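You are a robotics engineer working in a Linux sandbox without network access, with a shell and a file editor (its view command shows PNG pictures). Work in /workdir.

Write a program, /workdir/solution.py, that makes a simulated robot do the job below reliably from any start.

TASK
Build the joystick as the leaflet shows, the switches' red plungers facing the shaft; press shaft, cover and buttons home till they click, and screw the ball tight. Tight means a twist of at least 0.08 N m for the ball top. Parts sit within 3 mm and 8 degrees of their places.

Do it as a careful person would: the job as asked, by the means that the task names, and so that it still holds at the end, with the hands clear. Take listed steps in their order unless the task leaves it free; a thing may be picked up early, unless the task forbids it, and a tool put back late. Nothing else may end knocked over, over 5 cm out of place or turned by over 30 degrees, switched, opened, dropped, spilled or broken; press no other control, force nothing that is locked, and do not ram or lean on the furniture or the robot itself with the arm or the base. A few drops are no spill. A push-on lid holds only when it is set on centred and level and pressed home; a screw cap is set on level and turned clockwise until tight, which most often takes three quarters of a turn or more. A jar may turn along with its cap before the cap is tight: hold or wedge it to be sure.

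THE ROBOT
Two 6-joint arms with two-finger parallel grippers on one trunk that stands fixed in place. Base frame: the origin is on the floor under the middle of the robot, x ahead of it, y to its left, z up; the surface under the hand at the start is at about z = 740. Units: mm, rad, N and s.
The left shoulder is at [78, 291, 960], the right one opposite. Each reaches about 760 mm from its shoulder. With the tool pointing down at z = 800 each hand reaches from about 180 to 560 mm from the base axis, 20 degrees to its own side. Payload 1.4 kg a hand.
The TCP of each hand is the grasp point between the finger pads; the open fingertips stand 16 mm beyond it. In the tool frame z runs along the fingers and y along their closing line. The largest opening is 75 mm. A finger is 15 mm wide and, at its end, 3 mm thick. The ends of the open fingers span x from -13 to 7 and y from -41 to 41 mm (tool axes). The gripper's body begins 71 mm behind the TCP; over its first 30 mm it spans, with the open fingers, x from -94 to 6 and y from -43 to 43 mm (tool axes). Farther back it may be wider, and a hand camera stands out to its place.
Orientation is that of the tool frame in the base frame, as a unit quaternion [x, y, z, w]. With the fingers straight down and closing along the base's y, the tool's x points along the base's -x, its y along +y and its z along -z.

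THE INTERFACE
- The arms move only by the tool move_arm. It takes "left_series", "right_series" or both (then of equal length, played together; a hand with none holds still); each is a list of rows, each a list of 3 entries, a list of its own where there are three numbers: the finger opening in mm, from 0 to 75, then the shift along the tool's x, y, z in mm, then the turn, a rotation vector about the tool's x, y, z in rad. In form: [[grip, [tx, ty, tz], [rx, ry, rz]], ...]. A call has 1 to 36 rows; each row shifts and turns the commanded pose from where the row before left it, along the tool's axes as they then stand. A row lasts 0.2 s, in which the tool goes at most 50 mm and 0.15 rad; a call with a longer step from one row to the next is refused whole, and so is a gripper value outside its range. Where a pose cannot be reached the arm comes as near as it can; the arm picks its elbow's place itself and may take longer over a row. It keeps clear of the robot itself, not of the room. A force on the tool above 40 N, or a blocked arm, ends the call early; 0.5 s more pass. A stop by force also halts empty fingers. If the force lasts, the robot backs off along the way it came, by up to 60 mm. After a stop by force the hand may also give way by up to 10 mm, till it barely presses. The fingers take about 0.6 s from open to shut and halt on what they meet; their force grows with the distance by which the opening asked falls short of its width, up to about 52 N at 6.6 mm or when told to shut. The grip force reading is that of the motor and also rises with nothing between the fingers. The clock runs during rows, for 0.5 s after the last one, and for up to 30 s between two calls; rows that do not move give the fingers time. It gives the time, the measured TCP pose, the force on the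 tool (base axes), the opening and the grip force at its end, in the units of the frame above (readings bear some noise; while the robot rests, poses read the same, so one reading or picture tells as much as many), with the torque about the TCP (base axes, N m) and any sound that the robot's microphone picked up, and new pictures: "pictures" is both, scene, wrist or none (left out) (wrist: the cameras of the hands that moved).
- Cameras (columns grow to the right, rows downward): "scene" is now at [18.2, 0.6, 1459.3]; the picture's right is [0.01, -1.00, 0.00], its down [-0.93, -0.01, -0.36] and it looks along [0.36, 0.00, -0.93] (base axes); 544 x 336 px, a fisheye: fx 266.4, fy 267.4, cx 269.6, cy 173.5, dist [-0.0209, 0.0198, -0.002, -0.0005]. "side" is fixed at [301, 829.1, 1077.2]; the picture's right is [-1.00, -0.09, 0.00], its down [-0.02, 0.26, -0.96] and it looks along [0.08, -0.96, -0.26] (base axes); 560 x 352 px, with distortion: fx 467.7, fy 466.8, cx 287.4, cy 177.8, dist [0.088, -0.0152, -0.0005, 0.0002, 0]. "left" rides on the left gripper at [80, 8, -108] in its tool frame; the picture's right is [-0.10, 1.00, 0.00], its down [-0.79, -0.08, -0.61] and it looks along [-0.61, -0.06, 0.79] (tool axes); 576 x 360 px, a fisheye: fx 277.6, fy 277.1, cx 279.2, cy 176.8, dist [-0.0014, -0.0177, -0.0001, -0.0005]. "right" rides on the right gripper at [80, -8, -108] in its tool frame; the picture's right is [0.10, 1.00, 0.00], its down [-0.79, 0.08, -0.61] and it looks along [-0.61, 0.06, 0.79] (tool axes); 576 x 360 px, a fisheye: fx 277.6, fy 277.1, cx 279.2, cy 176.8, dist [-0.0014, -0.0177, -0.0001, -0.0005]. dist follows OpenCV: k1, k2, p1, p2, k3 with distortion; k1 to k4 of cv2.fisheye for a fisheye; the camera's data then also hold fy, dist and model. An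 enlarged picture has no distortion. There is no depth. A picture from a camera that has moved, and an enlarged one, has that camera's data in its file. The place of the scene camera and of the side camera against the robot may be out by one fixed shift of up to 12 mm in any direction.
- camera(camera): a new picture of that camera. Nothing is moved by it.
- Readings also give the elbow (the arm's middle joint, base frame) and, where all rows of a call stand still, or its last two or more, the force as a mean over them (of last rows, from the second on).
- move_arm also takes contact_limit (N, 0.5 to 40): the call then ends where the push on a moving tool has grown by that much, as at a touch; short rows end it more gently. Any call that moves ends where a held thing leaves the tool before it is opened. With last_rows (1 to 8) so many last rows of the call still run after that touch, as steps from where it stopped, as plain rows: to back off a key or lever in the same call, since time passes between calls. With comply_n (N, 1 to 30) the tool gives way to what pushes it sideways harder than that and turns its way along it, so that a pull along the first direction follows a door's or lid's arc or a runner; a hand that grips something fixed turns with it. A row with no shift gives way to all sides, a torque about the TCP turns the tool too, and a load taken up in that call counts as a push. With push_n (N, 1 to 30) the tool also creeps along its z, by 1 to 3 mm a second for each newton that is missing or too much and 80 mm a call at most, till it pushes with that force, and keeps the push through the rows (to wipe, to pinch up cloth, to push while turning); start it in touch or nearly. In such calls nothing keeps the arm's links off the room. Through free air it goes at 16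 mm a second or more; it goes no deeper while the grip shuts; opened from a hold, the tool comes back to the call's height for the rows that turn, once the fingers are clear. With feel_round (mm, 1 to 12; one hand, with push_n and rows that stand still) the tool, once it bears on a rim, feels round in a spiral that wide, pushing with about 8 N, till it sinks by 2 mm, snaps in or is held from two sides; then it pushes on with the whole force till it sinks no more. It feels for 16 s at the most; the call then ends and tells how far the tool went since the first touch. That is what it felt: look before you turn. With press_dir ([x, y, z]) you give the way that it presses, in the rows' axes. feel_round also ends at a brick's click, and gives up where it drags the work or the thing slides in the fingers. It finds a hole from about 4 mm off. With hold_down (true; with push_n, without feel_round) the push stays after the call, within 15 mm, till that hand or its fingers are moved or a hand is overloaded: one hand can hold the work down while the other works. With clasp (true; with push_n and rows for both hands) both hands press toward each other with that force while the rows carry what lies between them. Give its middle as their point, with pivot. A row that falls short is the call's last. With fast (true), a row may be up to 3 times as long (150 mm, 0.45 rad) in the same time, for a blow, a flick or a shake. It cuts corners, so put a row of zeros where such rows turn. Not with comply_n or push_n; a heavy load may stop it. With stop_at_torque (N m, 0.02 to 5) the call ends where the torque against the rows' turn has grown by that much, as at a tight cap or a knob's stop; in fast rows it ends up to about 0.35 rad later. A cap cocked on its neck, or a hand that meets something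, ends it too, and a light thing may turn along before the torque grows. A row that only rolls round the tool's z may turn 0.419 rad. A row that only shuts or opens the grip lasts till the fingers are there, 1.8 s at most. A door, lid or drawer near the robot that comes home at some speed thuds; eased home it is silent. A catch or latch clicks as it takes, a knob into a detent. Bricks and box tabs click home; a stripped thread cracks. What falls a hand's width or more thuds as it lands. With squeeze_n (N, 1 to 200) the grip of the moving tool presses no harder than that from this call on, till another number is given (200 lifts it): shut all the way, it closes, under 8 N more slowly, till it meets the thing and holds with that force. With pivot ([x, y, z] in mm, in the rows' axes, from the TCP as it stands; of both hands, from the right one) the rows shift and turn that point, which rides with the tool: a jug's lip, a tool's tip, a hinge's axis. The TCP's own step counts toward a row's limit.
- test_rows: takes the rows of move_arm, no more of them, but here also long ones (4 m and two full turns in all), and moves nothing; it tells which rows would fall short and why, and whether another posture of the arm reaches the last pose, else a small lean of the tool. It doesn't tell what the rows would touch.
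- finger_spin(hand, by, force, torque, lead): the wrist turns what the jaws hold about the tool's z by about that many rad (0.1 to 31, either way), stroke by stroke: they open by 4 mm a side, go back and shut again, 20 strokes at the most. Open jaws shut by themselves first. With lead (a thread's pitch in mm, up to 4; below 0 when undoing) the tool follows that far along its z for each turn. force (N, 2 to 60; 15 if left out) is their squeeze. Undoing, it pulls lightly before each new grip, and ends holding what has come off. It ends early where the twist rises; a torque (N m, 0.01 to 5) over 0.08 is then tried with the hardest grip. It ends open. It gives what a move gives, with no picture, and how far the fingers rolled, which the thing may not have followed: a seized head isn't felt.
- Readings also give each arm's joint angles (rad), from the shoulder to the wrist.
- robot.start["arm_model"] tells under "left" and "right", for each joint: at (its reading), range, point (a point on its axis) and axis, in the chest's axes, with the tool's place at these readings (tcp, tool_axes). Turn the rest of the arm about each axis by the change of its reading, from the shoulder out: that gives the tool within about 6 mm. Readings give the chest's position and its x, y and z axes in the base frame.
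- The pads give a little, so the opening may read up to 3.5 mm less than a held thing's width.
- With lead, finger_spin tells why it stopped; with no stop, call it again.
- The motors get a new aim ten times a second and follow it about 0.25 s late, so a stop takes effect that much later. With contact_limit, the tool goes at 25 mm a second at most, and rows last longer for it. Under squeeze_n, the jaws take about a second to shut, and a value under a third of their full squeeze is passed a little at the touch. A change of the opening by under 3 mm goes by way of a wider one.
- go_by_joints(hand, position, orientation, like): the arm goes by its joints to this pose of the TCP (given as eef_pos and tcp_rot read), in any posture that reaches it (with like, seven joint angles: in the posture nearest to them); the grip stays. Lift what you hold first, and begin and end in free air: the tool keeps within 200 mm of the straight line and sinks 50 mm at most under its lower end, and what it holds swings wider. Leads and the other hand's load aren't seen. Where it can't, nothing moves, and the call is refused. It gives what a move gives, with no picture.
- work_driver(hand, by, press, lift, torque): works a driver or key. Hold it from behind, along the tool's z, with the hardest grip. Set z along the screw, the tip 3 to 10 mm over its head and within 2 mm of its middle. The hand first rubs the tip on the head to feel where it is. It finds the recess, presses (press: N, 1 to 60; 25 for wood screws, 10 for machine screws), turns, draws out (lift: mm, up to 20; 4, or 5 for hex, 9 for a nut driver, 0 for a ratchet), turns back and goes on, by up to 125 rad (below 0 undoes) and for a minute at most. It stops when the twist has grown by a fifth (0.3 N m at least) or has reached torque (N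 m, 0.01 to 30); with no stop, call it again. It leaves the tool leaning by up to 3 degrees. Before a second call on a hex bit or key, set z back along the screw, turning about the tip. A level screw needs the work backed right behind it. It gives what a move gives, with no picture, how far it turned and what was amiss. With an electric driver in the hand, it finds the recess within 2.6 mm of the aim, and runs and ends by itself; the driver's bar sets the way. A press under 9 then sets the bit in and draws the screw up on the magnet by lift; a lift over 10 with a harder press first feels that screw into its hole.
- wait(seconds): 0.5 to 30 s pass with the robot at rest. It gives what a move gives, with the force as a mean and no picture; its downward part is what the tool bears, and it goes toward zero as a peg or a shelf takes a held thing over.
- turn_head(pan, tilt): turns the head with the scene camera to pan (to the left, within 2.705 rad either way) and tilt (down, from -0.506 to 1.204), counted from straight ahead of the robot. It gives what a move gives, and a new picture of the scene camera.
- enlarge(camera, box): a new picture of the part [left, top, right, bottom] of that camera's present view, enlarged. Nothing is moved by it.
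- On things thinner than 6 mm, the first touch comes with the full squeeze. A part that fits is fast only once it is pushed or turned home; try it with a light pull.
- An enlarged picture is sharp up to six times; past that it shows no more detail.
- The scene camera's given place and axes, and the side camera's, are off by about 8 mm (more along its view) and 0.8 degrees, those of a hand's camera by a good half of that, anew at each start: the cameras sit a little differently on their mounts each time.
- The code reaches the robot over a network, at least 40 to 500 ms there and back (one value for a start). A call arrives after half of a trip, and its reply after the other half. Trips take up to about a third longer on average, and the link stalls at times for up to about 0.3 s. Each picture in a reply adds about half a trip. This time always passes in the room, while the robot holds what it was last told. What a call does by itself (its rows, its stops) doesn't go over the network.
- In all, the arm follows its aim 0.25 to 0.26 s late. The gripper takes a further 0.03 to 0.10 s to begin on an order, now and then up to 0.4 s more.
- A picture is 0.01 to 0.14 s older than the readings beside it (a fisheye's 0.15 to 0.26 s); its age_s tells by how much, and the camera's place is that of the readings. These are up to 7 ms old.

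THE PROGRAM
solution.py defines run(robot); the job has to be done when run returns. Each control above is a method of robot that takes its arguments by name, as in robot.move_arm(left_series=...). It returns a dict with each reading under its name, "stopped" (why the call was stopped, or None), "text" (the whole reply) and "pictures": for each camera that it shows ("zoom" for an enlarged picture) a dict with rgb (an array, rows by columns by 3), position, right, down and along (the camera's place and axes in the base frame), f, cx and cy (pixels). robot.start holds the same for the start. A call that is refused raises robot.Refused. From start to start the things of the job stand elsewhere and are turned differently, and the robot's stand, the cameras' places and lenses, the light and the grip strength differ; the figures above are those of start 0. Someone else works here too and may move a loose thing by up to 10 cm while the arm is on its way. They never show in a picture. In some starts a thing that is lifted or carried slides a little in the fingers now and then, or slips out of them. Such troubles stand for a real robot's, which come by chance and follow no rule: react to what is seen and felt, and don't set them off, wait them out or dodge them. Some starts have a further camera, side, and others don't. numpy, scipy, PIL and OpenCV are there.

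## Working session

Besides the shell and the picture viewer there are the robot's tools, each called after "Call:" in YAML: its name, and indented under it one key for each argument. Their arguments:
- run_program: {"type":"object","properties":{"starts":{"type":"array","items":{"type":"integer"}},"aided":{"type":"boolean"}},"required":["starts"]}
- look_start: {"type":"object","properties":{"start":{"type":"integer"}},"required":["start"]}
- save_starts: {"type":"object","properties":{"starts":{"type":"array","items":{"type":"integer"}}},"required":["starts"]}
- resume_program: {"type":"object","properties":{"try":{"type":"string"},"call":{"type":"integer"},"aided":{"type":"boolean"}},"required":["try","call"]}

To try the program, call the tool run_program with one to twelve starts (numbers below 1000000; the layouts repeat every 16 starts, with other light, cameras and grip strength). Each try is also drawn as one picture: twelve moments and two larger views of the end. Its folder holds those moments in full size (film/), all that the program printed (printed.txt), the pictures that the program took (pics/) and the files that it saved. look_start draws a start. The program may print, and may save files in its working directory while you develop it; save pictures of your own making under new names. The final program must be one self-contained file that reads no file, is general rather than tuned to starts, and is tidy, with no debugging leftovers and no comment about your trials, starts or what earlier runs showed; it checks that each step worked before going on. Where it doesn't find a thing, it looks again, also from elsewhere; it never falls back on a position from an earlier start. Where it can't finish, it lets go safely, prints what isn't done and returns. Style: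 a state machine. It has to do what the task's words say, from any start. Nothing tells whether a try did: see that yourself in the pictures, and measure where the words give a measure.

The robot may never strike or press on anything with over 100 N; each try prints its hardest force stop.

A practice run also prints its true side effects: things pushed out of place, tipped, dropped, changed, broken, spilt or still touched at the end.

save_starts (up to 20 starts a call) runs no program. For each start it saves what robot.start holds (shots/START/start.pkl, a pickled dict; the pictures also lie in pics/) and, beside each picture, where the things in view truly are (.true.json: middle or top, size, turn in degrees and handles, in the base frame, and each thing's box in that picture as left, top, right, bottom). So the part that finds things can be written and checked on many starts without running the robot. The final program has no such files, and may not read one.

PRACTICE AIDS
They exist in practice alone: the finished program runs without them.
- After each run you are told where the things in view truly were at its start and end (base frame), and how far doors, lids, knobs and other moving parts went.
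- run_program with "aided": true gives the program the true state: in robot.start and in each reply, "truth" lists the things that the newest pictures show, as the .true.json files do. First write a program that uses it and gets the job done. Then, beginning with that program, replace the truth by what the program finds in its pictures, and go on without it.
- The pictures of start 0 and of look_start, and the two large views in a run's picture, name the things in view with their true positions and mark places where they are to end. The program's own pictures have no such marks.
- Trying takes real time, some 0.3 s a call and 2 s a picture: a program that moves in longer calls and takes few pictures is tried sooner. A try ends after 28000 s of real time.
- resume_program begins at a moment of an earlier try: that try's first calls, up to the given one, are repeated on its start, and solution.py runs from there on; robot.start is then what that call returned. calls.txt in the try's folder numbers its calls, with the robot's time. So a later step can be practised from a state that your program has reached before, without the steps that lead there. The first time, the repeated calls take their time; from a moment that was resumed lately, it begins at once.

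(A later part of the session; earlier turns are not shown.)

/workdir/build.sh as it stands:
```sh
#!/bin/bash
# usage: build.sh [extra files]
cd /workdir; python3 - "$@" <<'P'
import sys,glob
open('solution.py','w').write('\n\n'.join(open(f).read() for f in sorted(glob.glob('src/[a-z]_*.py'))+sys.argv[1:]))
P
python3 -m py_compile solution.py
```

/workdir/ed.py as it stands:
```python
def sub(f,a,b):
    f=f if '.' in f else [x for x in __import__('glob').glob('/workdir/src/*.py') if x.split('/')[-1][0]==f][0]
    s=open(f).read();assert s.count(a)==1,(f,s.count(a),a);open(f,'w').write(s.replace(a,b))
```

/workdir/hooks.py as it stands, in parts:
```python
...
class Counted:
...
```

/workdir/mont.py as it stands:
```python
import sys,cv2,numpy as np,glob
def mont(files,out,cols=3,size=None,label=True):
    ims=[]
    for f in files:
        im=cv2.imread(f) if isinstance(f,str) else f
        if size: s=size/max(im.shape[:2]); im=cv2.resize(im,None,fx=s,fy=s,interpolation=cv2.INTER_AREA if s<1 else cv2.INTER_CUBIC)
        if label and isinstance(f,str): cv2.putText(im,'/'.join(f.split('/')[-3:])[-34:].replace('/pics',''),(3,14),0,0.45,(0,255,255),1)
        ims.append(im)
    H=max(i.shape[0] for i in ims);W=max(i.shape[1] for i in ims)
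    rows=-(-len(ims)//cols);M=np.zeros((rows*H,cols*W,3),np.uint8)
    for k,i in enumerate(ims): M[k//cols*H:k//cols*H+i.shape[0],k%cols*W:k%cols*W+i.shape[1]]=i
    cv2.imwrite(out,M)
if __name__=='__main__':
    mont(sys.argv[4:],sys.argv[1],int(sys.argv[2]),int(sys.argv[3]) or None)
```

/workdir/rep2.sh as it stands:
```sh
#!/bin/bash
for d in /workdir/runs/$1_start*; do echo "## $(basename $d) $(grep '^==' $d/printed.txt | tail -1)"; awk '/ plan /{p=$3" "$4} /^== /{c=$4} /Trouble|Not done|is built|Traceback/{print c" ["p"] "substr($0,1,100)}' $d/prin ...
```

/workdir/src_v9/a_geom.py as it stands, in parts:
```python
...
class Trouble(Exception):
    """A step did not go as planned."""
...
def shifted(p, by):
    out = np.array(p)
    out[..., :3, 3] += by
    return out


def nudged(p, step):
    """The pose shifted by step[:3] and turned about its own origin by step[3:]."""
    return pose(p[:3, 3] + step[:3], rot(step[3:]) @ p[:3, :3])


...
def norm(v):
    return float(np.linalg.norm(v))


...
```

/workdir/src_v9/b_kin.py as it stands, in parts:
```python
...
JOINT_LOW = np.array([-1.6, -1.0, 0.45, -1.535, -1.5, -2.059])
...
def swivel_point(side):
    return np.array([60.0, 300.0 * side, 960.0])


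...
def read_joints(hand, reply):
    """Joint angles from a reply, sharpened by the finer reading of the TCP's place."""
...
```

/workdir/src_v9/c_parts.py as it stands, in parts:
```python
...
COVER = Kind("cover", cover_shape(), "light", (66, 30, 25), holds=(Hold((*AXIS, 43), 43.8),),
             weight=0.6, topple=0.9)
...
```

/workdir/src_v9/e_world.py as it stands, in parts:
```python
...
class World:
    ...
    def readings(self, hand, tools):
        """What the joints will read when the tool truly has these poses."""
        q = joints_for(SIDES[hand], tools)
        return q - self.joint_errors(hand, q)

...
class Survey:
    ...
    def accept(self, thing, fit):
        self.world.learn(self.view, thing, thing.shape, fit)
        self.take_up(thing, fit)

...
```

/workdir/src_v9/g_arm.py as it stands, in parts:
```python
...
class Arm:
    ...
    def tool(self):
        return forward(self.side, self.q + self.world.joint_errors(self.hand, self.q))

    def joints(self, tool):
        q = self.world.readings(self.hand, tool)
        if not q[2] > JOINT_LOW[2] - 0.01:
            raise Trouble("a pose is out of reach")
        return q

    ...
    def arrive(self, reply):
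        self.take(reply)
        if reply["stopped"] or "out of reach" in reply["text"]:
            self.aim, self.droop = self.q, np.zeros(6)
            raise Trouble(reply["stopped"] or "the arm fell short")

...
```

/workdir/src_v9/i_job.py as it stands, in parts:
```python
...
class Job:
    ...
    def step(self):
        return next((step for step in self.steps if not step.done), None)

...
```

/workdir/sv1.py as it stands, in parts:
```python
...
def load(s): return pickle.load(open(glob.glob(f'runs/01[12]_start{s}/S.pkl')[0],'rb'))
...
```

```bash
cd /workdir && python3 mont.py /tmp/m.jpg 5 330 $(for n in 262 272 277 279 282 286; do echo runs/055_start287/pics/${n}_zoom.png; done) $(for n in 106 116 128; do echo runs/055_start275/pics/${n}_zoom.png; done) runs/055_start275/pics/138_scene.png; python3 - <<'P'
import json
for n in (102,106,113,116,128,150,161,174,177):
    d=json.load(open(f'/workdir/runs/055_start275/pics/{n:03d}_zoom.json'));print(n,[round(x) for x in d['position']],[round(x,2) for x in d['along']])
P
```

```text
102 [457, 90, 890] [0.15, -0.62, -0.77]
106 [458, 91, 911] [0.15, -0.62, -0.77]
113 [493, -100, 845] [0.93, -0.02, -0.36]
116 [493, -103, 830] [0.93, -0.03, -0.36]
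128 [240, -108, 832] [0.66, 0.65, -0.37]
150 [242, -90, 833] [0.62, 0.68, -0.39]
161 [240, -89, 831] [0.63, 0.67, -0.39]
174 [241, 64, 876] [0.61, -0.44, -0.66]
177 [239, 61, 868] [0.62, -0.44, -0.65]
```

View /tmp/m.jpg

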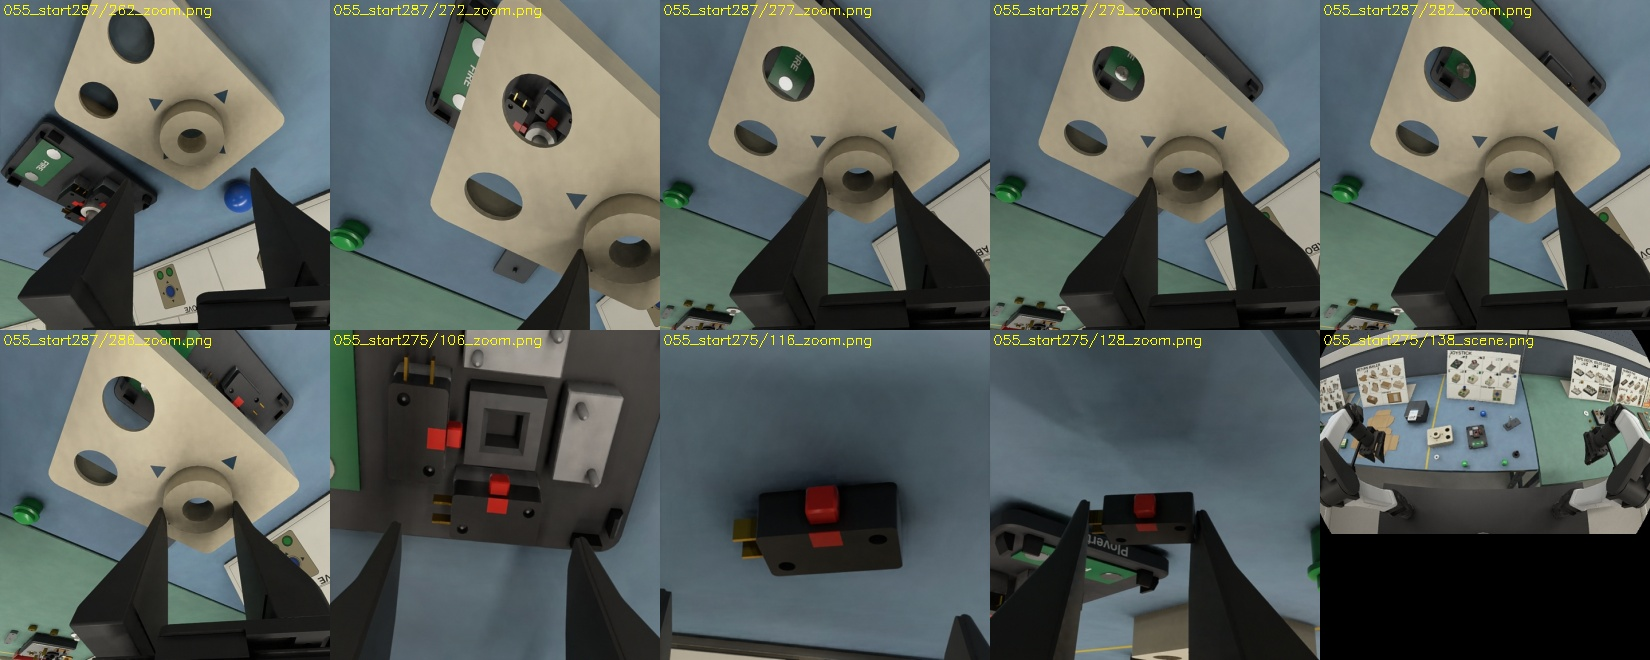

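```bash
cd /workdir && python3 - <<'P'
from ed import sub
sub('g','''    def joints(self, tool):
        q = self.world.readings(self.hand, tool)
        if not q[2] > JOINT_LOW[2] - 0.01:
            raise Trouble("a pose is out of reach")
        return q
''','''    def joints(self, tool, short=0):
        """The joint angles of a pose; at full stretch the tool may stay so many mm short of it."""
        inward = (swivel_point(self.side) - tool[:3, 3]) * [1, 1, 0]
        for back in range(short + 1):
            q = self.world.readings(self.hand, shifted(tool, back * inward / norm(inward)))
            if q[2] > JOINT_LOW[2] - 0.01:
                return q
        raise Trouble("a pose is out of reach")
''')
sub('g','''        return np.array([self.joints(nudged(start, step * (k + 1) / count)) for k in range(count)])
''','''        return np.array([self.joints(nudged(start, step * (k + 1) / count), 18 if step[2] > 0 else 1)
                         for k in range(count)])
''')
import glob,re
import numpy as np
rows=[]
for f in sorted(glob.glob('runs/0[345]*_start*/printed.txt')):
    st=step=None
    for l in open(f):
        if l.startswith('=='): st=l.split()[1]
        m=re.match(r'\s*\d+ plan (\w+)',l)
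        if m: step=m.group(1)
        m=re.match(r'\s*(\d+) see base ([\d.]+) (\d+) \[(.*?)\]',l)
        if m and step=='cover' and st in('align','peer','lower'):
            v=np.array([float(x) for x in m.group(4).split()]);rows.append((f.split('/')[1],int(m.group(1)),st,float(m.group(2)),int(m.group(3)),round(float(np.linalg.norm(v[:2])),1),float(v[5])))
for st in('peer','align'):
    r=[x for x in rows if x[2]==st];print(st,len(r),'count',np.percentile([x[4] for x in r],[0,5,25,50,75]),'score',np.percentile([x[3] for x in r],[0,2,5,25,50]),'shift',np.percentile([x[5] for x in r],[50,90,98,100]))
    for x in r:
        if x[5]>4 or x[3]<0.6 or abs(x[6])>1.5: print('  ',x)
P
cat > go2.py <<'P'
def run(robot):
    global R
    R=Counted(robot);job=Job(R);accept=Job.accept;arrive=Arm.arrive
    def acc(self):
        k=self.step.kind;r=accept(self);return self.finish if k is COVER else r
    def arr(self,reply):
        if reply['stopped']: print('STOP',read_joints(self.hand,reply)*100,self.aim*100,reply[self.hand+'_eef_pos'],reply[self.hand+'_wrist_force'],reply[self.hand+'_elbow'])
        arrive(self,reply)
    acc.__name__='accept';Job.accept=acc;Arm.arrive=arr
    job.run(job.prepare)
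    print(' '*3000)
P
./build.sh hooks.py go2.py
```

```text
peer 101 count [  0.  28. 224. 334. 429.] score [0.   0.7  0.72 0.77 0.82] shift [2.1 4.4 6.2 9.2]
   ('033_start80', 371, 'peer', 0.0, 0, 0.8, -0.7)
   ('033_start80', 445, 'peer', 0.93, 28, 0.2, -1.8)
   ('033_start84', 639, 'peer', 0.9, 199, 4.2, -0.0)
   ('037_start100', 258, 'peer', 0.74, 628, 9.2, -0.1)
   ('037_start99', 288, 'peer', 0.83, 279, 4.4, -0.2)
   ('038_start110', 366, 'peer', 0.7, 516, 4.4, 0.4)
   ('040_start116', 278, 'peer', 0.82, 251, 5.8, -0.2)
   ('040_start119', 271, 'peer', 0.92, 165, 6.5, 0.7)
   ('046_start222', 279, 'peer', 0.74, 528, 4.5, 0.5)
   ('048_start228', 282, 'peer', 0.73, 273, 4.9, -0.2)
   ('048_start230', 253, 'peer', 0.89, 294, 4.1, 0.0)
   ('048_start232', 276, 'peer', 0.78, 458, 5.8, -0.4)
   ('049_start238', 289, 'peer', 0.81, 541, 4.2, 0.2)
   ('049_start243', 325, 'peer', 0.91, 304, 4.4, 0.1)
   ('049_start244', 302, 'peer', 0.92, 225, 6.0, 0.2)
   ('049_start246', 251, 'peer', 0.89, 313, 4.3, 0.2)
   ('053_start248', 294, 'peer', 0.85, 332, 4.1, 0.8)
   ('053_start254', 368, 'peer', 0.87, 593, 4.5, -0.1)
   ('053_start260', 284, 'peer', 0.74, 242, 6.2, -0.2)
align 367 count [  0.   49.3 128.  147.  180.5] score [0.     0.3408 0.56   0.72   0.8   ] shift [0.9  2.44 3.8  6.  ]
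   ('033_start80', 329, 'align', 0.0, 0, 2.9, -1.2)
   ('033_start80', 359, 'align', 0.0, 0, 2.9, 0.0)
   ('033_start80', 402, 'align', 0.0, 0, 4.0, -1.2)
   ('033_start80', 417, 'align', 0.0, 0, 3.2, 4.7)
   ('033_start80', 448, 'align', 0.0, 0, 2.9, -0.0)
   ('033_start84', 642, 'align', 0.0, 0, 4.6, 0.0)
   ('033_start84', 657, 'align', 0.0, 0, 4.6, -0.0)
   ('034_start86', 228, 'align', 0.59, 181, 1.1, -1.0)
   ('034_start87', 215, 'align', 0.79, 524, 6.0, -0.5)
   ('034_start87', 217, 'align', 0.59, 420, 3.4, 0.7)
   ('034_start87', 219, 'align', 0.52, 413, 1.8, -0.0)
   ('034_start87', 223, 'align', 0.28, 360, 3.1, -0.2)
   ('037_start112', 280, 'align', 0.59, 141, 1.4, -0.0)
   ('037_start112', 282, 'align', 0.58, 139, 0.6, 0.0)
   ('037_start112', 286, 'align', 0.56, 172, 0.5, 0.0)
   ('037_start99', 296, 'align', 0.53, 181, 1.1, 0.1)
   ('038_start104', 282, 'align', 0.59, 107, 1.4, 0.1)
   ('038_start105', 305, 'align', 0.52, 143, 1.7, -0.1)
   ('038_start105', 307, 'align', 0.55, 141, 1.4, -0.1)
   ('038_start105', 313, 'align', 0.58, 172, 0.6, 0.0)
   ('038_start110', 387, 'align', 0.57, 177, 1.7, -0.7)
   ('040_start118', 303, 'align', 0.53, 181, 1.3, -0.1)
   ('040_start120', 281, 'align', 0.56, 106, 1.1, 0.2)
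   ('040_start120', 285, 'align', 0.75, 68, 3.1, 4.7)
   ('040_start120', 305, 'align', 0.56, 136, 1.2, -0.0)
   ('040_start121', 353, 'align', 0.59, 143, 0.7, 0.0)
   ('040_start128', 371, 'align', 0.59, 143, 0.3, -0.0)
   ('048_start227', 328, 'align', 0.53, 180, 0.8, -0.0)
   ('048_start229', 289, 'align', 0.68, 152, 4.2, -0.2)
   ('048_start230', 264, 'align', 0.58, 180, 0.8, -1.0)
   ('048_start232', 281, 'align', 0.59, 111, 0.9, 0.1)
   ('048_start232', 283, 'align', 0.59, 110, 0.7, 0.2)
   ('048_start232', 291, 'align', 0.54, 142, 1.3, -0.0)
   ('049_start247', 272, 'align', 0.59, 150, 2.0, 0.2)
   ('053_start259', 354, 'align', 0.47, 179, 0.8, -1.0)
   ('054_start262', 454, 'align', 0.52, 178, 1.5, -0.1)
   ('054_start272', 292, 'align', 0.59, 145, 0.6, 0.1)
   ('054_start272', 294, 'align', 0.59, 145, 1.2, -0.1)
   ('054_start273', 417, 'align', 0.59, 108, 1.4, 0.0)
```

Call:
run_program:
  starts: [287,275,284,303]
  aided: true

```text
start 287: the program ran to its end; ended at 441 s after 281 calls; force stops 0; side effects: none; picture: runs/056_start287/film.png
truly, at the start (base frame, mm): joystick base middle [379.0, -33.0, 756.0], turned -87.0 degrees; micro switch middle [379.0, -148.0, 745.0], turned -103.0 degrees; micro switch middle [486.0, -70.0, 745.0], turned 65.0 degrees; micro switch middle [317.0, -137.0, 745.0], turned 104.0 degrees; micro switch middle [324.0, -198.0, 745.0], turned -12.0 degrees; actuator ring middle [219.0, -4.0, 746.0], turned 117.0 degrees; dust sleeve middle [216.0, -61.0, 756.0], turned -10.0 degrees; steel shaft middle [457.0, -161.0, 791.0], turned -85.0 degrees; joystick cover middle [359.0, 104.0, 764.0], turned -74.0 degrees; fire button middle [299.0, -276.0, 754.0], turned -172.0 degrees; fire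 button middle [330.0, 283.0, 754.0], turned -43.0 degrees; ball top middle [488.0, 97.0, 757.0], turned 54.0 degrees; parts holder middle [459.0, -188.0, 748.0], turned -85.0 degrees; leaflet middle [666.0, 12.0, 873.0], turned -85.0 degrees; address label middle [463.0, 335.0, 815.0], turned -90.0 degrees
truly, at the end (base frame, mm): joystick base middle [380.0, -33.0, 756.0], turned -87.0 degrees; micro switch middle [394.0, -55.0, 769.0], turned -176.0 degrees; micro switch middle [398.0, -10.0, 769.0], turned 3.0 degrees; micro switch middle [373.0, -31.0, 769.0], turned 93.0 degrees; micro switch middle [418.0, -34.0, 769.0], turned -87.0 degrees; actuator ring middle [395.0, -32.0, 770.0], turned -107.0 degrees; dust sleeve middle [216.0, -61.0, 756.0], turned -10.0 degrees; steel shaft middle [396.0, -33.0, 797.0], turned 3.0 degrees; joystick cover middle [380.0, -33.0, 777.0], turned -87.0 degrees; fire button middle [299.0, -276.0, 754.0], turned -172.0 degrees; fire button middle [330.0, 283.0, 754.0], turned -43.0 degrees; ball top middle [488.0, 97.0, 757.0], turned 54.0 degrees; brown mailer right front ear middle [247.0, 523.0, 741.0], turned to -0.0 degrees (shut 90.0, open 0.0); brown mailer right inner wall middle [324.0, 456.0, 741.0], turned to 0.0 degrees (shut 90.0, open 0.0); brown mailer right wall top middle [324.0, 485.0, 741.0], turned to 0.0 degrees (shut 90.0, open 0.0); brown mailer right outer wall middle [324.0, 515.0, 741.0], turned to -0.0 degrees (shut 90.0, open 0.0)
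truly, parts that move: brown mailer right front ear turns from 90 (shut) to 0 (open) degrees: -0 at the start, -0 to -0 on the way, -0 at the end; brown mailer right inner wall turns from 90 (shut) to 0 (open) degrees: 0 at the start, 0 to 0 on the way, 0 at the end; brown mailer right wall top turns from 90 (shut) to 0 (open) degrees: 0 at the start, 0 to 0 on the way, 0 at the end; brown mailer right outer wall turns from 90 (shut) to 0 (open) degrees: -0 at the start, -0 to -0 on the way, -0 at the end

start 275: the program ran to its end; ended at 560 s after 318 calls; force stops 0; side effects: none; picture: runs/056_start275/film.png
truly, at the start (base frame, mm): joystick base middle [459.0, 32.0, 756.0], turned -81.0 degrees; micro switch middle [375.0, -60.0, 745.0], turned 85.0 degrees; micro switch middle [618.0, -111.0, 745.0], turned -78.0 degrees; micro switch middle [454.0, -98.0, 745.0], turned -8.0 degrees; micro switch middle [650.0, 65.0, 745.0], turned 89.0 degrees; actuator ring middle [341.0, 228.0, 746.0], turned 111.0 degrees; dust sleeve middle [357.0, -165.0, 756.0], turned -116.0 degrees; steel shaft middle [524.0, -140.0, 791.0], turned -57.0 degrees; joystick cover middle [454.0, 223.0, 764.0], turned 12.0 degrees; fire button middle [311.0, -103.0, 754.0], turned 35.0 degrees; fire button middle [306.0, 86.0, 754.0], turned 74.0 degrees; ball top middle [601.0, -3.0, 757.0], turned -149.0 degrees; parts holder middle [539.0, -162.0, 748.0], turned -57.0 degrees; address label middle [563.0, 385.0, 815.0], turned -90.0 degrees; label feeder middle [607.0, 385.0, 777.0], turned -90.0 degrees
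truly, at the end (base frame, mm): joystick base middle [459.0, 32.0, 756.0], turned -81.0 degrees; micro switch middle [452.0, 34.0, 769.0], turned 99.0 degrees; micro switch middle [498.0, 35.0, 769.0], turned -81.0 degrees; micro switch middle [475.0, 11.0, 769.0], turned -170.0 degrees; micro switch middle [474.0, 58.0, 769.0], turned 9.0 degrees; actuator ring middle [475.0, 34.0, 770.0], turned -164.0 degrees; dust sleeve middle [357.0, -165.0, 756.0], turned -116.0 degrees; steel shaft middle [475.0, 34.0, 797.0], turned -81.0 degrees; joystick cover middle [459.0, 32.0, 777.0], turned -81.0 degrees; fire button middle [311.0, -103.0, 754.0], turned 35.0 degrees; fire button middle [306.0, 86.0, 754.0], turned 74.0 degrees; ball top middle [601.0, -3.0, 757.0], turned -149.0 degrees; brown mailer right front ear middle [347.0, 573.0, 741.0], turned to -0.0 degrees (shut 90.0, open 0.0); brown mailer right inner wall middle [424.0, 506.0, 741.0], turned to 0.0 degrees (shut 90.0, open 0.0); brown mailer right wall top middle [424.0, 535.0, 741.0], turned to 0.0 degrees (shut 90.0, open 0.0); brown mailer right outer wall middle [424.0, 565.0, 741.0], turned to -0.0 degrees (shut 90.0, open 0.0)
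truly, parts that move: brown mailer right front ear turns from 90 (shut) to 0 (open) degrees: -0 at the start, -0 to -0 on the way, -0 at the end; brown mailer right inner wall turns from 90 (shut) to 0 (open) degrees: 0 at the start, 0 to 0 on the way, 0 at the end; brown mailer right wall top turns from 90 (shut) to 0 (open) degrees: 0 at the start, 0 to 0 on the way, 0 at the end; brown mailer right outer wall turns from 90 (shut) to 0 (open) degrees: -0 at the start, -0 to -0 on the way, -0 at the end

start 284: the program ran to its end; ended at 591 s after 333 calls; force stops 0; side effects: none; picture: runs/056_start284/film.png
truly, at the start (base frame, mm): joystick base middle [587.0, 123.0, 756.0], turned 83.0 degrees; micro switch middle [427.0, 67.0, 745.0], turned 79.0 degrees; micro switch middle [471.0, 194.0, 745.0], turned -52.0 degrees; micro switch middle [380.0, 126.0, 745.0], turned -3.0 degrees; micro switch middle [511.0, -20.0, 745.0], turned -136.0 degrees; actuator ring middle [468.0, 135.0, 746.0], turned -129.0 degrees; dust sleeve middle [443.0, -127.0, 756.0], turned -105.0 degrees; steel shaft middle [670.0, 2.0, 791.0], turned -98.0 degrees; joystick cover middle [483.0, 341.0, 764.0], turned -64.0 degrees; fire button middle [373.0, 9.0, 754.0], turned 142.0 degrees; fire button middle [479.0, 39.0, 754.0], turned -73.0 degrees; ball top middle [606.0, 257.0, 757.0], turned 141.0 degrees; address label middle [613.0, 485.0, 815.0], turned -90.0 degrees
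truly, at the end (base frame, mm): joystick base middle [587.0, 123.0, 756.0], turned 83.0 degrees; micro switch middle [550.0, 131.0, 769.0], turned 84.0 degrees; micro switch middle [594.0, 120.0, 769.0], turned -98.0 degrees; micro switch middle [578.0, 148.0, 769.0], turned -7.0 degrees; micro switch middle [566.0, 104.0, 769.0], turned 172.0 degrees; actuator ring middle [572.0, 125.0, 770.0], turned -107.0 degrees; dust sleeve middle [443.0, -127.0, 756.0], turned -105.0 degrees; steel shaft middle [572.0, 125.0, 797.0], turned -97.0 degrees; joystick cover middle [587.0, 123.0, 777.0], turned 83.0 degrees; fire button middle [373.0, 9.0, 754.0], turned 142.0 degrees; fire button middle [479.0, 39.0, 754.0], turned -73.0 degrees; ball top middle [606.0, 257.0, 757.0], turned 141.0 degrees; brown mailer right front ear middle [397.0, 673.0, 741.0], turned to -0.0 degrees (shut 90.0, open 0.0); brown mailer right inner wall middle [474.0, 606.0, 741.0], turned to 0.0 degrees (shut 90.0, open 0.0); brown mailer right wall top middle [474.0, 635.0, 741.0], turned to 0.0 degrees (shut 90.0, open 0.0); brown mailer right outer wall middle [474.0, 665.0, 741.0], turned to -0.0 degrees (shut 90.0, open 0.0)
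truly, parts that move: brown mailer right front ear turns from 90 (shut) to 0 (open) degrees: -0 at the start, -0 to -0 on the way, -0 at the end; brown mailer right inner wall turns from 90 (shut) to 0 (open) degrees: 0 at the start, 0 to 0 on the way, 0 at the end; brown mailer right wall top turns from 90 (shut) to 0 (open) degrees: 0 at the start, 0 to 0 on the way, 0 at the end; brown mailer right outer wall turns from 90 (shut) to 0 (open) degrees: -0 at the start, -0 to -0 on the way, -0 at the end

start 303: the program ran to its end; ended at 493 s after 252 calls; force stops 0; side effects: none; picture: runs/056_start303/film.png
truly, at the start (base frame, mm): joystick base middle [379.0, -34.0, 756.0], turned -87.0 degrees; micro switch middle [379.0, -148.0, 745.0], turned -103.0 degrees; micro switch middle [486.0, -71.0, 745.0], turned 65.0 degrees; micro switch middle [317.0, -137.0, 745.0], turned 104.0 degrees; micro switch middle [324.0, -198.0, 745.0], turned -12.0 degrees; actuator ring middle [219.0, -4.0, 746.0], turned 117.0 degrees; dust sleeve middle [216.0, -61.0, 756.0], turned -10.0 degrees; steel shaft middle [457.0, -161.0, 791.0], turned -85.0 degrees; joystick cover middle [359.0, 104.0, 764.0], turned -74.0 degrees; fire button middle [299.0, -276.0, 754.0], turned -172.0 degrees; fire button middle [330.0, 283.0, 754.0], turned -43.0 degrees; ball top middle [488.0, 96.0, 757.0], turned 54.0 degrees; parts holder middle [459.0, -188.0, 748.0], turned -85.0 degrees; address label middle [463.0, 335.0, 815.0], turned -90.0 degrees; leaflet middle [666.0, 12.0, 873.0], turned -85.0 degrees; label feeder middle [507.0, 335.0, 777.0], turned -90.0 degrees
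truly, at the end (base frame, mm): joystick base middle [379.0, -34.0, 756.0], turned -87.0 degrees; micro switch middle [393.0, -55.0, 769.0], turned -178.0 degrees; micro switch middle [397.0, -10.0, 769.0], turned 2.0 degrees; micro switch middle [372.0, -31.0, 769.0], turned 93.0 degrees; micro switch middle [418.0, -35.0, 769.0], turned -85.0 degrees; actuator ring middle [396.0, -33.0, 770.0], turned -107.0 degrees; dust sleeve middle [216.0, -61.0, 756.0], turned -10.0 degrees; steel shaft middle [395.0, -33.0, 797.0], turned 2.0 degrees; joystick cover middle [379.0, -34.0, 777.0], turned -87.0 degrees; fire button middle [299.0, -276.0, 754.0], turned -172.0 degrees; fire button middle [330.0, 283.0, 754.0], turned -43.0 degrees; ball top middle [488.0, 96.0, 757.0], turned 54.0 degrees; brown mailer right front ear middle [247.0, 523.0, 741.0], turned to -0.0 degrees (shut 90.0, open 0.0); brown mailer right inner wall middle [324.0, 456.0, 741.0], turned to 0.0 degrees (shut 90.0, open 0.0); brown mailer right wall top middle [324.0, 485.0, 741.0], turned to 0.0 degrees (shut 90.0, open 0.0); brown mailer right outer wall middle [324.0, 515.0, 741.0], turned to -0.0 degrees (shut 90.0, open 0.0)
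truly, parts that move: brown mailer right front ear turns from 90 (shut) to 0 (open) degrees: -0 at the start, -0 to -0 on the way, -0 at the end; brown mailer right inner wall turns from 90 (shut) to 0 (open) degrees: 0 at the start, 0 to 0 on the way, 0 at the end; brown mailer right wall top turns from 90 (shut) to 0 (open) degrees: 0 at the start, 0 to 0 on the way, 0 at the end; brown mailer right outer wall turns from 90 (shut) to 0 (open) degrees: -0 at the start, -0 to -0 on the way, -0 at the end
```

```bash
cd /workdir && cp final_v3.py solution.py; ./rep2.sh 056 | cut -c1-220; grep -h -B6 STOP runs/056_*/printed.txt | cut -c1-220; awk '/plan cover/{f=1} f' runs/056_start287/printed.txt | grep -v "slid\|^ *T \|survey" | cut -c1-130 | head -50
```

```text
## 056_start275 == finish call 314 clock 550 real 427
314 [cover cover] Not done: button 1, button 2, sleeve, ball
## 056_start284 == finish call 329 clock 582 real 458
52 [switch 1] insert: a pose is out of reach
329 [cover cover] Not done: button 1, button 2, sleeve, ball
## 056_start287 == finish call 277 clock 431 real 364
71 [switch 2] fetch: the switch is not where it was
277 [cover cover] Not done: button 1, button 2, sleeve, ball
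## 056_start303 == finish call 248 clock 482 real 378
248 [cover cover] Not done: button 1, button 2, sleeve, ball
246 plan cover cover left (0.0, 16.0, 43) 0.2 1.41 [361.7  95.7 740.2] False 0.0 1.0
== fetch call 246 clock 364 real 315
250 see cover 0.92 566 [-3.3  2.6 -3.4 -0.1  0.5  0.2]
252 see cover 0.93 570 [-0.7  0.1 -1.   0.   0.3 -0. ]
253 down [ 1.1 -0.2  1.8 -0.1 -0.1  0.1] [-1.4  1.4 -0.2 -0.1  0.3  1.9]
254 down [-1.5 -0.   0.4  0.1 -0.   0. ] [-0.6  2.6 -1.6 -0.1 -0.3  1.1]
255 down [-1.1  0.2 -1.8  0.1  0.1 -0.1] [-0.2  1.7 -2.8  1.2 -0.3  1.3]
256 grip 42.8 43.8
== carry call 257 clock 389 real 327
== peer call 257 clock 389 real 327
261 load cover 0.97 406 [ 0.5 -0.   0.3  0.   0.2 -0.1]
261 see base 0.93 121 [ 0.9 -3.4  0.3  0.   0.  -0.7]
== align call 264 clock 398 real 334
266 load cover 0.97 554 [ 0.2 -0.2 -0.   0.   0.1  0.1]
266 see base 0.8 113 [ 1.  -1.4  0.6  0.1 -0.   0.6]
266 hover [-0.2 -0.1 62.8 -0.2 -0.  -0.4] [-0.3  2.7 -4.3  2.9 -0.5  1.3]
== insert call 266 clock 403 real 340
268 peck [-3.1  2.5 47.1  0.7  1.   0.1] [ 6.6 -6.2  0.1]
== align call 268 clock 410 real 344
270 load cover 0.96 553 [ 0.1  0.   0.  -0.   0.   0. ]
270 see base 0.9 151 [ 1.1 -0.3  0.5  0.2  0.1  0.1]
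270 hover [-0.2 -0.6 21.5  0.1 -0.1  0.2] [-0.   2.4 -1.7  0.3 -1.5  0.9]
== insert call 270 clock 414 real 349
272 peck [-1.2  0.8  5.   0.2  0.4  0.1] [ 0.9  0.  -1.3]
== lower call 272 clock 421 real 354
   ! 274 move_arm heard: snap
274 press 4 [-0.9  0.5  0.7  0.2  0.1  0.2] [ 3.9 -5.   4.2]
== release call 274 clock 426 real 361
== accept call 277 clock 431 real 364
== finish call 277 clock 431 real 364
Not done: button 1, button 2, sleeve, ball
                                                                                                                                  
```

```bash
cd /workdir && ls && wc -l src/*.py && diff -r src src_v9; cmp solution.py final_v3.py; cat final.sh build.sh; grep -n "def see" -A75 src/*.py | head -150
```

```text
__pycache__
an1.py
an10.py
an11.py
an12.py
an2.py
an3.py
an4.py
an5.py
an6.py
an7.py
an8.py
an9.py
b1.py
b2.py
bl1.py
bl2.py
build.sh
bundle.py
cal1.py
cal2.pkl
cal2.py
cal3.pkl
cal3.py
cal4.py
cal5.py
cal6.pkl
cal6.py
cal7.py
cal8.py
cal9.pkl
cal9.py
dev.py
dev0.py
dr0.py
dump.py
ed.py
exp_a.py
exp_arm.py
final.sh
final_v1.py
final_v2.py
final_v3.py
go.py
go0.py
go1.py
go2.py
head.txt
hooks.py
hu1.py
hu2.py
hu3.py
hu4.py
hu5.py
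hu6.py
kin.py
kin0.py
ld1.py
ld2.py
ld3.py
ld4.py
lib0.py
lib1.py
mont.py
p1.py
p2.py
p3.py
pics
pl1.py
pl2.py
pl3.py
pl4.py
pl5.py
pl6.py
pl7.py
q1.py
q2.py
q3.py
q4.py
rep.sh
rep2.sh
runs
shots
solution.py
src
src_v1
src_v2
src_v3
src_v4
src_v5
src_v6
src_v7
src_v8
src_v9
start0
sv1.py
sv2.py
sv3.py
sv4.py
sv5.py
sv6.py
t1.py
t2.py
t3.py
tail.txt
   255 src/a_geom.py
   130 src/b_kin.py
   238 src/c_parts.py
   285 src/d_vision.py
   339 src/e_world.py
   380 src/f_plan.py
   257 src/g_arm.py
   200 src/h_eyes.py
   664 src/i_job.py
  2748 total
diff -r src/g_arm.py src_v9/g_arm.py
37,44c37,41
<     def joints(self, tool, short=0):
<         """The joint angles of a pose; at full stretch the tool may stay so many mm short of it."""
<         inward = (swivel_point(self.side) - tool[:3, 3]) * [1, 1, 0]
<         for back in range(short + 1):
<             q = self.world.readings(self.hand, shifted(tool, back * inward / norm(inward)))
<             if q[2] > JOINT_LOW[2] - 0.01:
<                 return q
<         raise Trouble("a pose is out of reach")
---
>     def joints(self, tool):
>         q = self.world.readings(self.hand, tool)
>         if not q[2] > JOINT_LOW[2] - 0.01:
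>             raise Trouble("a pose is out of reach")
>         return q
126,127c123
<         return np.array([self.joints(nudged(start, step * (k + 1) / count), 18 if step[2] > 0 else 1)
<                          for k in range(count)])
---
>         return np.array([self.joints(nudged(start, step * (k + 1) / count)) for k in range(count)])
#!/bin/bash
cd /workdir; python3 - <<'P'
import glob
parts=[''.join(l for l in open(f) if not l.rstrip().endswith('#D')) for f in sorted(glob.glob('src/[a-z]_*.py'))]
s=open('head.txt').read()+'\n'+'\n\n'.join(parts+[open('tail.txt').read()])
open('solution.py','w').write(s)
P
python3 -m py_compile solution.py; wc solution.py; awk 'length>100{print FILENAME": "FNR": "length}' solution.py; grep -n "log(\|#D\|DEG\|truth\|checkpoint\|open(" solution.py | grep -v "np.log("
#!/bin/bash
# usage: build.sh [extra files]
cd /workdir; python3 - "$@" <<'P'
import sys,glob
open('solution.py','w').write('\n\n'.join(open(f).read() for f in sorted(glob.glob('src/[a-z]_*.py'))+sys.argv[1:]))
P
python3 -m py_compile solution.py
src/e_world.py:157:        def seen(trim):
src/e_world.py-158-            if thing is None:
src/e_world.py-159-                return inverse(nudged(view.mount, trim[:6]))
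src/e_world.py-160-            return inverse(self.camera(view, trim)) @ thing.pose
src/e_world.py-161-
src/e_world.py-162-        trim = self.trims[view.camera]
src/e_world.py-163-        expected = seen(trim)
src/e_world.py-164-        slopes = np.zeros((6, len(self.covariance)))
src/e_world.py-165-        slopes[:, self.blocks[view.camera]] = np.transpose(
src/e_world.py-166-            [difference(seen(trim + step), expected) / 1e-4 for step in np.eye(len(trim)) * 1e-4])
src/e_world.py-167-        wobble = np.array([0.15] * 3 + [0.002] * 3)
src/e_world.py-168-        if thing is not None:
src/e_world.py-169-            slopes[:, thing.block] = np.kron(np.eye(2), self.camera(view)[:3, :3].T)
src/e_world.py-170-            wobble = np.array([0.7] * 3 + [0.003] * 3) * (2 if view.joints is None else 1)
src/e_world.py-171-            wobble *= 6 if thing.kind.rough else 1
src/e_world.py-172-        return expected, slopes, slopes @ self.covariance @ slopes.T + np.diag(wobble ** 2)
src/e_world.py-173-
src/e_world.py-174-    def find(self, view, thing, shift=0.0, turn=0.0):
src/e_world.py-175-        """The best fit of a thing that may have moved by about so much."""
src/e_world.py-176-        expected, _, spread = self.expect(view, thing)
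src/e_world.py-177-        up = self.camera(view)[2, :3]
src/e_world.py-178-        spread = spread + spread_of(inverse(self.camera(view)), [shift, shift, 0], [0, 0, turn])
src/e_world.py-179-        period = thing.kind.period if lean(thing.pose) < 0.3 else 2 * math.pi
src/e_world.py-180-        return view.picture.search(thing.shape, expected, spread, up, period)
src/e_world.py-181-
src/e_world.py-182-    def learn(self, view, thing, shape, fit):
src/e_world.py-183-        """Take a fit into the filter; returns the pose as this very picture has it."""
src/e_world.py-184-        if thing is not None:
src/e_world.py-185-            turn = heading(self.camera(view) @ fit.pose @ inverse(thing.pose))
src/e_world.py-186-            if abs(turn) > 0.15:
src/e_world.py-187-                thing.pose = nudged(thing.pose, np.r_[0, 0, 0, UP * turn])
src/e_world.py-188-        expected, slopes, spread = self.expect(view, thing)
src/e_world.py-189-        fit = view.picture.refine(shape, fit.pose, expected, spread, (3, 2, 2))
src/e_world.py-190-        gain = self.covariance @ slopes.T
src/e_world.py-191-        step = gain @ np.linalg.solve(spread, difference(fit.pose, expected))
src/e_world.py-192-        weight = np.linalg.solve(np.eye(6) + fit.information @ spread, fit.information)
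src/e_world.py-193-        self.covariance -= gain @ (weight + weight.T) / 2 @ gain.T
src/e_world.py-194-        for camera, trim in self.trims.items():
src/e_world.py-195-            trim += step[self.blocks[camera]]
src/e_world.py-196-        for other in self.standing():
src/e_world.py-197-            other.pose = nudged(other.pose, step[other.block])
src/e_world.py-198-        return self.camera(view) @ fit.pose
src/e_world.py-199-
src/e_world.py-200-    def solids_near(self, point, skip, reach=170):
src/e_world.py-201-        return [planes for other in self.standing()
src/e_world.py-202-                if other is not skip and not other.kind.rough
src/e_world.py-203-                and norm(other.pose[:3, 3] - point) < reach
src/e_world.py-204-                for planes in placed(other.shape.solids, other.pose)]
src/e_world.py-205-
src/e_world.py-206-
src/e_world.py-207-class Survey:
src/e_world.py-208-    """Checks the known things in a view from above, and looks for the missing ones."""
src/e_world.py-209-
src/e_world.py-210-    def __init__(self, world, view):
src/e_world.py-211-        self.world, self.view, self.picture = world, view, view.picture
src/e_world.py-212-        self.masks = colour_masks(self.picture)
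src/e_world.py-213-        if not self.masks["mat"].any():
src/e_world.py-214-            raise Trouble("the bench is not in view")
src/e_world.py-215-        self.rim = cv2.convexHull(large_areas(self.masks["mat"], 0.15))
src/e_world.py-216-        bench = cv2.fillConvexPoly(np.zeros(self.picture.size[::-1], np.uint8), self.rim, 1)
src/e_world.py-217-        self.allowed = cv2.dilate(bench, np.ones((15, 161), np.uint8))
src/e_world.py-218-        self.free = np.ones_like(bench)
src/e_world.py-219-
src/e_world.py-220-    def whole(self):
src/e_world.py-221-        """The view shows all of the bench."""
src/e_world.py-222-        world = self.world
src/e_world.py-223-        for thing in world.standing():
src/e_world.py-224-            fit = world.find(self.view, thing)
src/e_world.py-225-            if fit.score > GOOD_FIT and self.is_new(thing, fit):
src/e_world.py-226-                self.accept(thing, fit)
src/e_world.py-227-            else:
src/e_world.py-228-                thing.pose = None
src/e_world.py-229-        for thing in world.missing():
src/e_world.py-230-            self.discover(thing)
src/e_world.py-231-        if thing := world.fallen():
src/e_world.py-232-            thing.leads[1:] = [guess[:3, 3] for guess in self.guesses(thing.kind)[:4]]
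--
src/h_eyes.py:108:    def see(self, view, thing, least=GOOD_FIT):
src/h_eyes.py-109-        """Where a standing thing is according to this view, unless the hand's load hides it."""
src/h_eyes.py-110-        world, picture = self.world, view.picture
src/h_eyes.py-111-        own, expected = picture.blockers, world.expect(view, thing)[0]
src/h_eyes.py-112-        shown = picture.visible_edges(thing.shape, expected)[0]
src/h_eyes.py-113-        if world.arms[view.camera].load and len(shown) < 30:
src/h_eyes.py-114-            return thing.pose
src/h_eyes.py-115-        solids = world.solids_near(thing.pose[:3, 3], thing)
src/h_eyes.py-116-        picture.blockers = own + placed(solids, inverse(world.camera(view)))
src/h_eyes.py-117-        fit = world.find(view, thing)
src/h_eyes.py-118-        if fit.score < least + 0.15:
src/h_eyes.py-119-            moved = world.find(view, thing, 5, 0.1 if thing.kind.period else 0)
src/h_eyes.py-120-            if moved.score > max(fit.score + 0.12, GOOD_FIT + 0.1):
src/h_eyes.py-121-                world.doubt(thing, 5, 0.1)
src/h_eyes.py-122-                fit = moved
src/h_eyes.py-123-        log("see", view, [(thing.shape, fit)], thing.kind.name, round(fit.score, 2), fit.count, difference(world.camera(view) @ fit.pose, thing.pose) * DEG)  #D
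src/h_eyes.py-124-        if fit.score < least:
src/h_eyes.py-125-            raise Trouble(f"the {thing.kind.name} is not where it was")
src/h_eyes.py-126-        seen = world.learn(view, thing, thing.shape, fit)
src/h_eyes.py-127-        picture.blockers = own
src/h_eyes.py-128-        return seen
src/h_eyes.py-129-
src/h_eyes.py:130:    def see_ball_axis(self, view, ball):
src/h_eyes.py-131-        """Where the ball's top points, going by its brass insert; None if that does not show."""
src/h_eyes.py-132-        camera, picture = self.world.camera(view), view.picture
src/h_eyes.py-133-        centre = apply(self.see(view, ball), BALL_CENTRE)
src/h_eyes.py-134-        normals = directions(math.pi, 0.04)
src/h_eyes.py-135-        normals = normals[normals @ (camera[:3, 3] - centre) > 0.3 * norm(camera[:3, 3] - centre)]
src/h_eyes.py-136-        points = apply(inverse(self.world.camera(view)), centre + BALL_CENTRE[2] * normals)
src/h_eyes.py-137-        red, _, blue = picture.values_at(points, picture.rgb).astype(float).T
src/h_eyes.py-138-        brass = normals[red > 1.6 * blue + 8]
src/h_eyes.py-139-        if len(brass) > 40 and norm(brass.mean(0)) > 0.93:
src/h_eyes.py-140-            return -brass.mean(0) / norm(brass.mean(0))
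src/h_eyes.py-141-        return None
src/h_eyes.py-142-
src/h_eyes.py:143:    def see_load(self, arm, view):
src/h_eyes.py-144-        """Measure how the held part sits in the fingers, and let it hide what is behind it."""
src/h_eyes.py-145-        kind, picture, base = arm.load.kind, view.picture, self.world.the(BASE)
src/h_eyes.py-146-        own, tool = picture.blockers, self.world.expect(view, None)[0]
src/h_eyes.py-147-        if base.pose is not None and kind is not COVER:
src/h_eyes.py-148-            picture.blockers = own + placed(base.shape.solids, self.world.expect(view, base)[0])
src/h_eyes.py-149-        expected = tool @ arm.held
src/h_eyes.py-150-        fit = max((self.fit_load(picture, kind, tool, tool @ held, arm.measured)
src/h_eyes.py-151-                   for held in (arm.held, *arm.alternatives)), key=lambda fit: fit.score)
src/h_eyes.py-152-        arm.alternatives = []
src/h_eyes.py-153-        log("load", view, [(kind.shape, fit)], kind.name, fit.score, fit.count, difference(inverse(tool) @ fit.pose, arm.held) * DEG)  #D
src/h_eyes.py-154-        if fit.count < 60 or arm.measured and 0.35 < fit.score < GOOD_FIT:
src/h_eyes.py-155-            fit = Fit(expected)
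src/h_eyes.py-156-        elif fit.score < 0.45:
src/h_eyes.py-157-            raise Trouble(f"the {kind.name} is not seen in the fingers")
src/h_eyes.py-158-        arm.held, arm.measured = inverse(tool) @ fit.pose, arm.measured or fit.score > 0.75
src/h_eyes.py-159-        picture.blockers = own + placed(kind.shape.solids, fit.pose)
src/h_eyes.py-160-
src/h_eyes.py-161-    @staticmethod
src/h_eyes.py-162-    def fit_load(picture, kind, tool, expected, measured):
src/h_eyes.py-163-        """The part sits as expected unless it clearly fits better slid, or askew in the jaws."""
src/h_eyes.py-164-        def within(shift, turn, more=0.0):
src/h_eyes.py-165-            lever = np.eye(6)
src/h_eyes.py-166-            lever[:3, 3:] = np.cross(np.eye(3), apply(tool, [0, 0, 10]) - expected[:3, 3])
src/h_eyes.py-167-            spread = lever @ spread_of(tool, shift, turn) @ lever.T + more
src/h_eyes.py-168-            return picture.search(kind.shape, expected, spread, expected[:3, 2], kind.period, 6)
src/h_eyes.py-169-
src/h_eyes.py-170-        if measured:
src/h_eyes.py-171-            fit = within([0.4, 0.3, 0.15], [0.004] * 3)
src/h_eyes.py-172-            slid = within([3, 0.5, 4], [0.01, 0.07, 0.04])
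src/h_eyes.py-173-            log("slid", None, [], fit.score, slid.score, difference(inverse(tool) @ slid.pose, inverse(tool) @ expected) * DEG)  #D
src/h_eyes.py-174-            return slid if slid.score > max(fit.score + 0.12, 0.72) else fit
src/h_eyes.py-175-        fit = within([1.2, 0.5, 0.25], [0.01, 0.015, 0.015])
src/h_eyes.py-176-        slid = within([3, 0.5, 4], [0.01, 0.025, 0.04])
src/h_eyes.py-177-        log("slid", None, [], fit.score, slid.score, difference(inverse(tool) @ slid.pose, inverse(tool) @ expected) * DEG)  #D
src/h_eyes.py-178-        deeper = abs(difference(slid.pose, expected)[:3] @ tool[:3, 2])
src/h_eyes.py-179-        if slid.score > fit.score + (0.04 if deeper > 2.2 else 0.1):
src/h_eyes.py-180-            fit = slid
```

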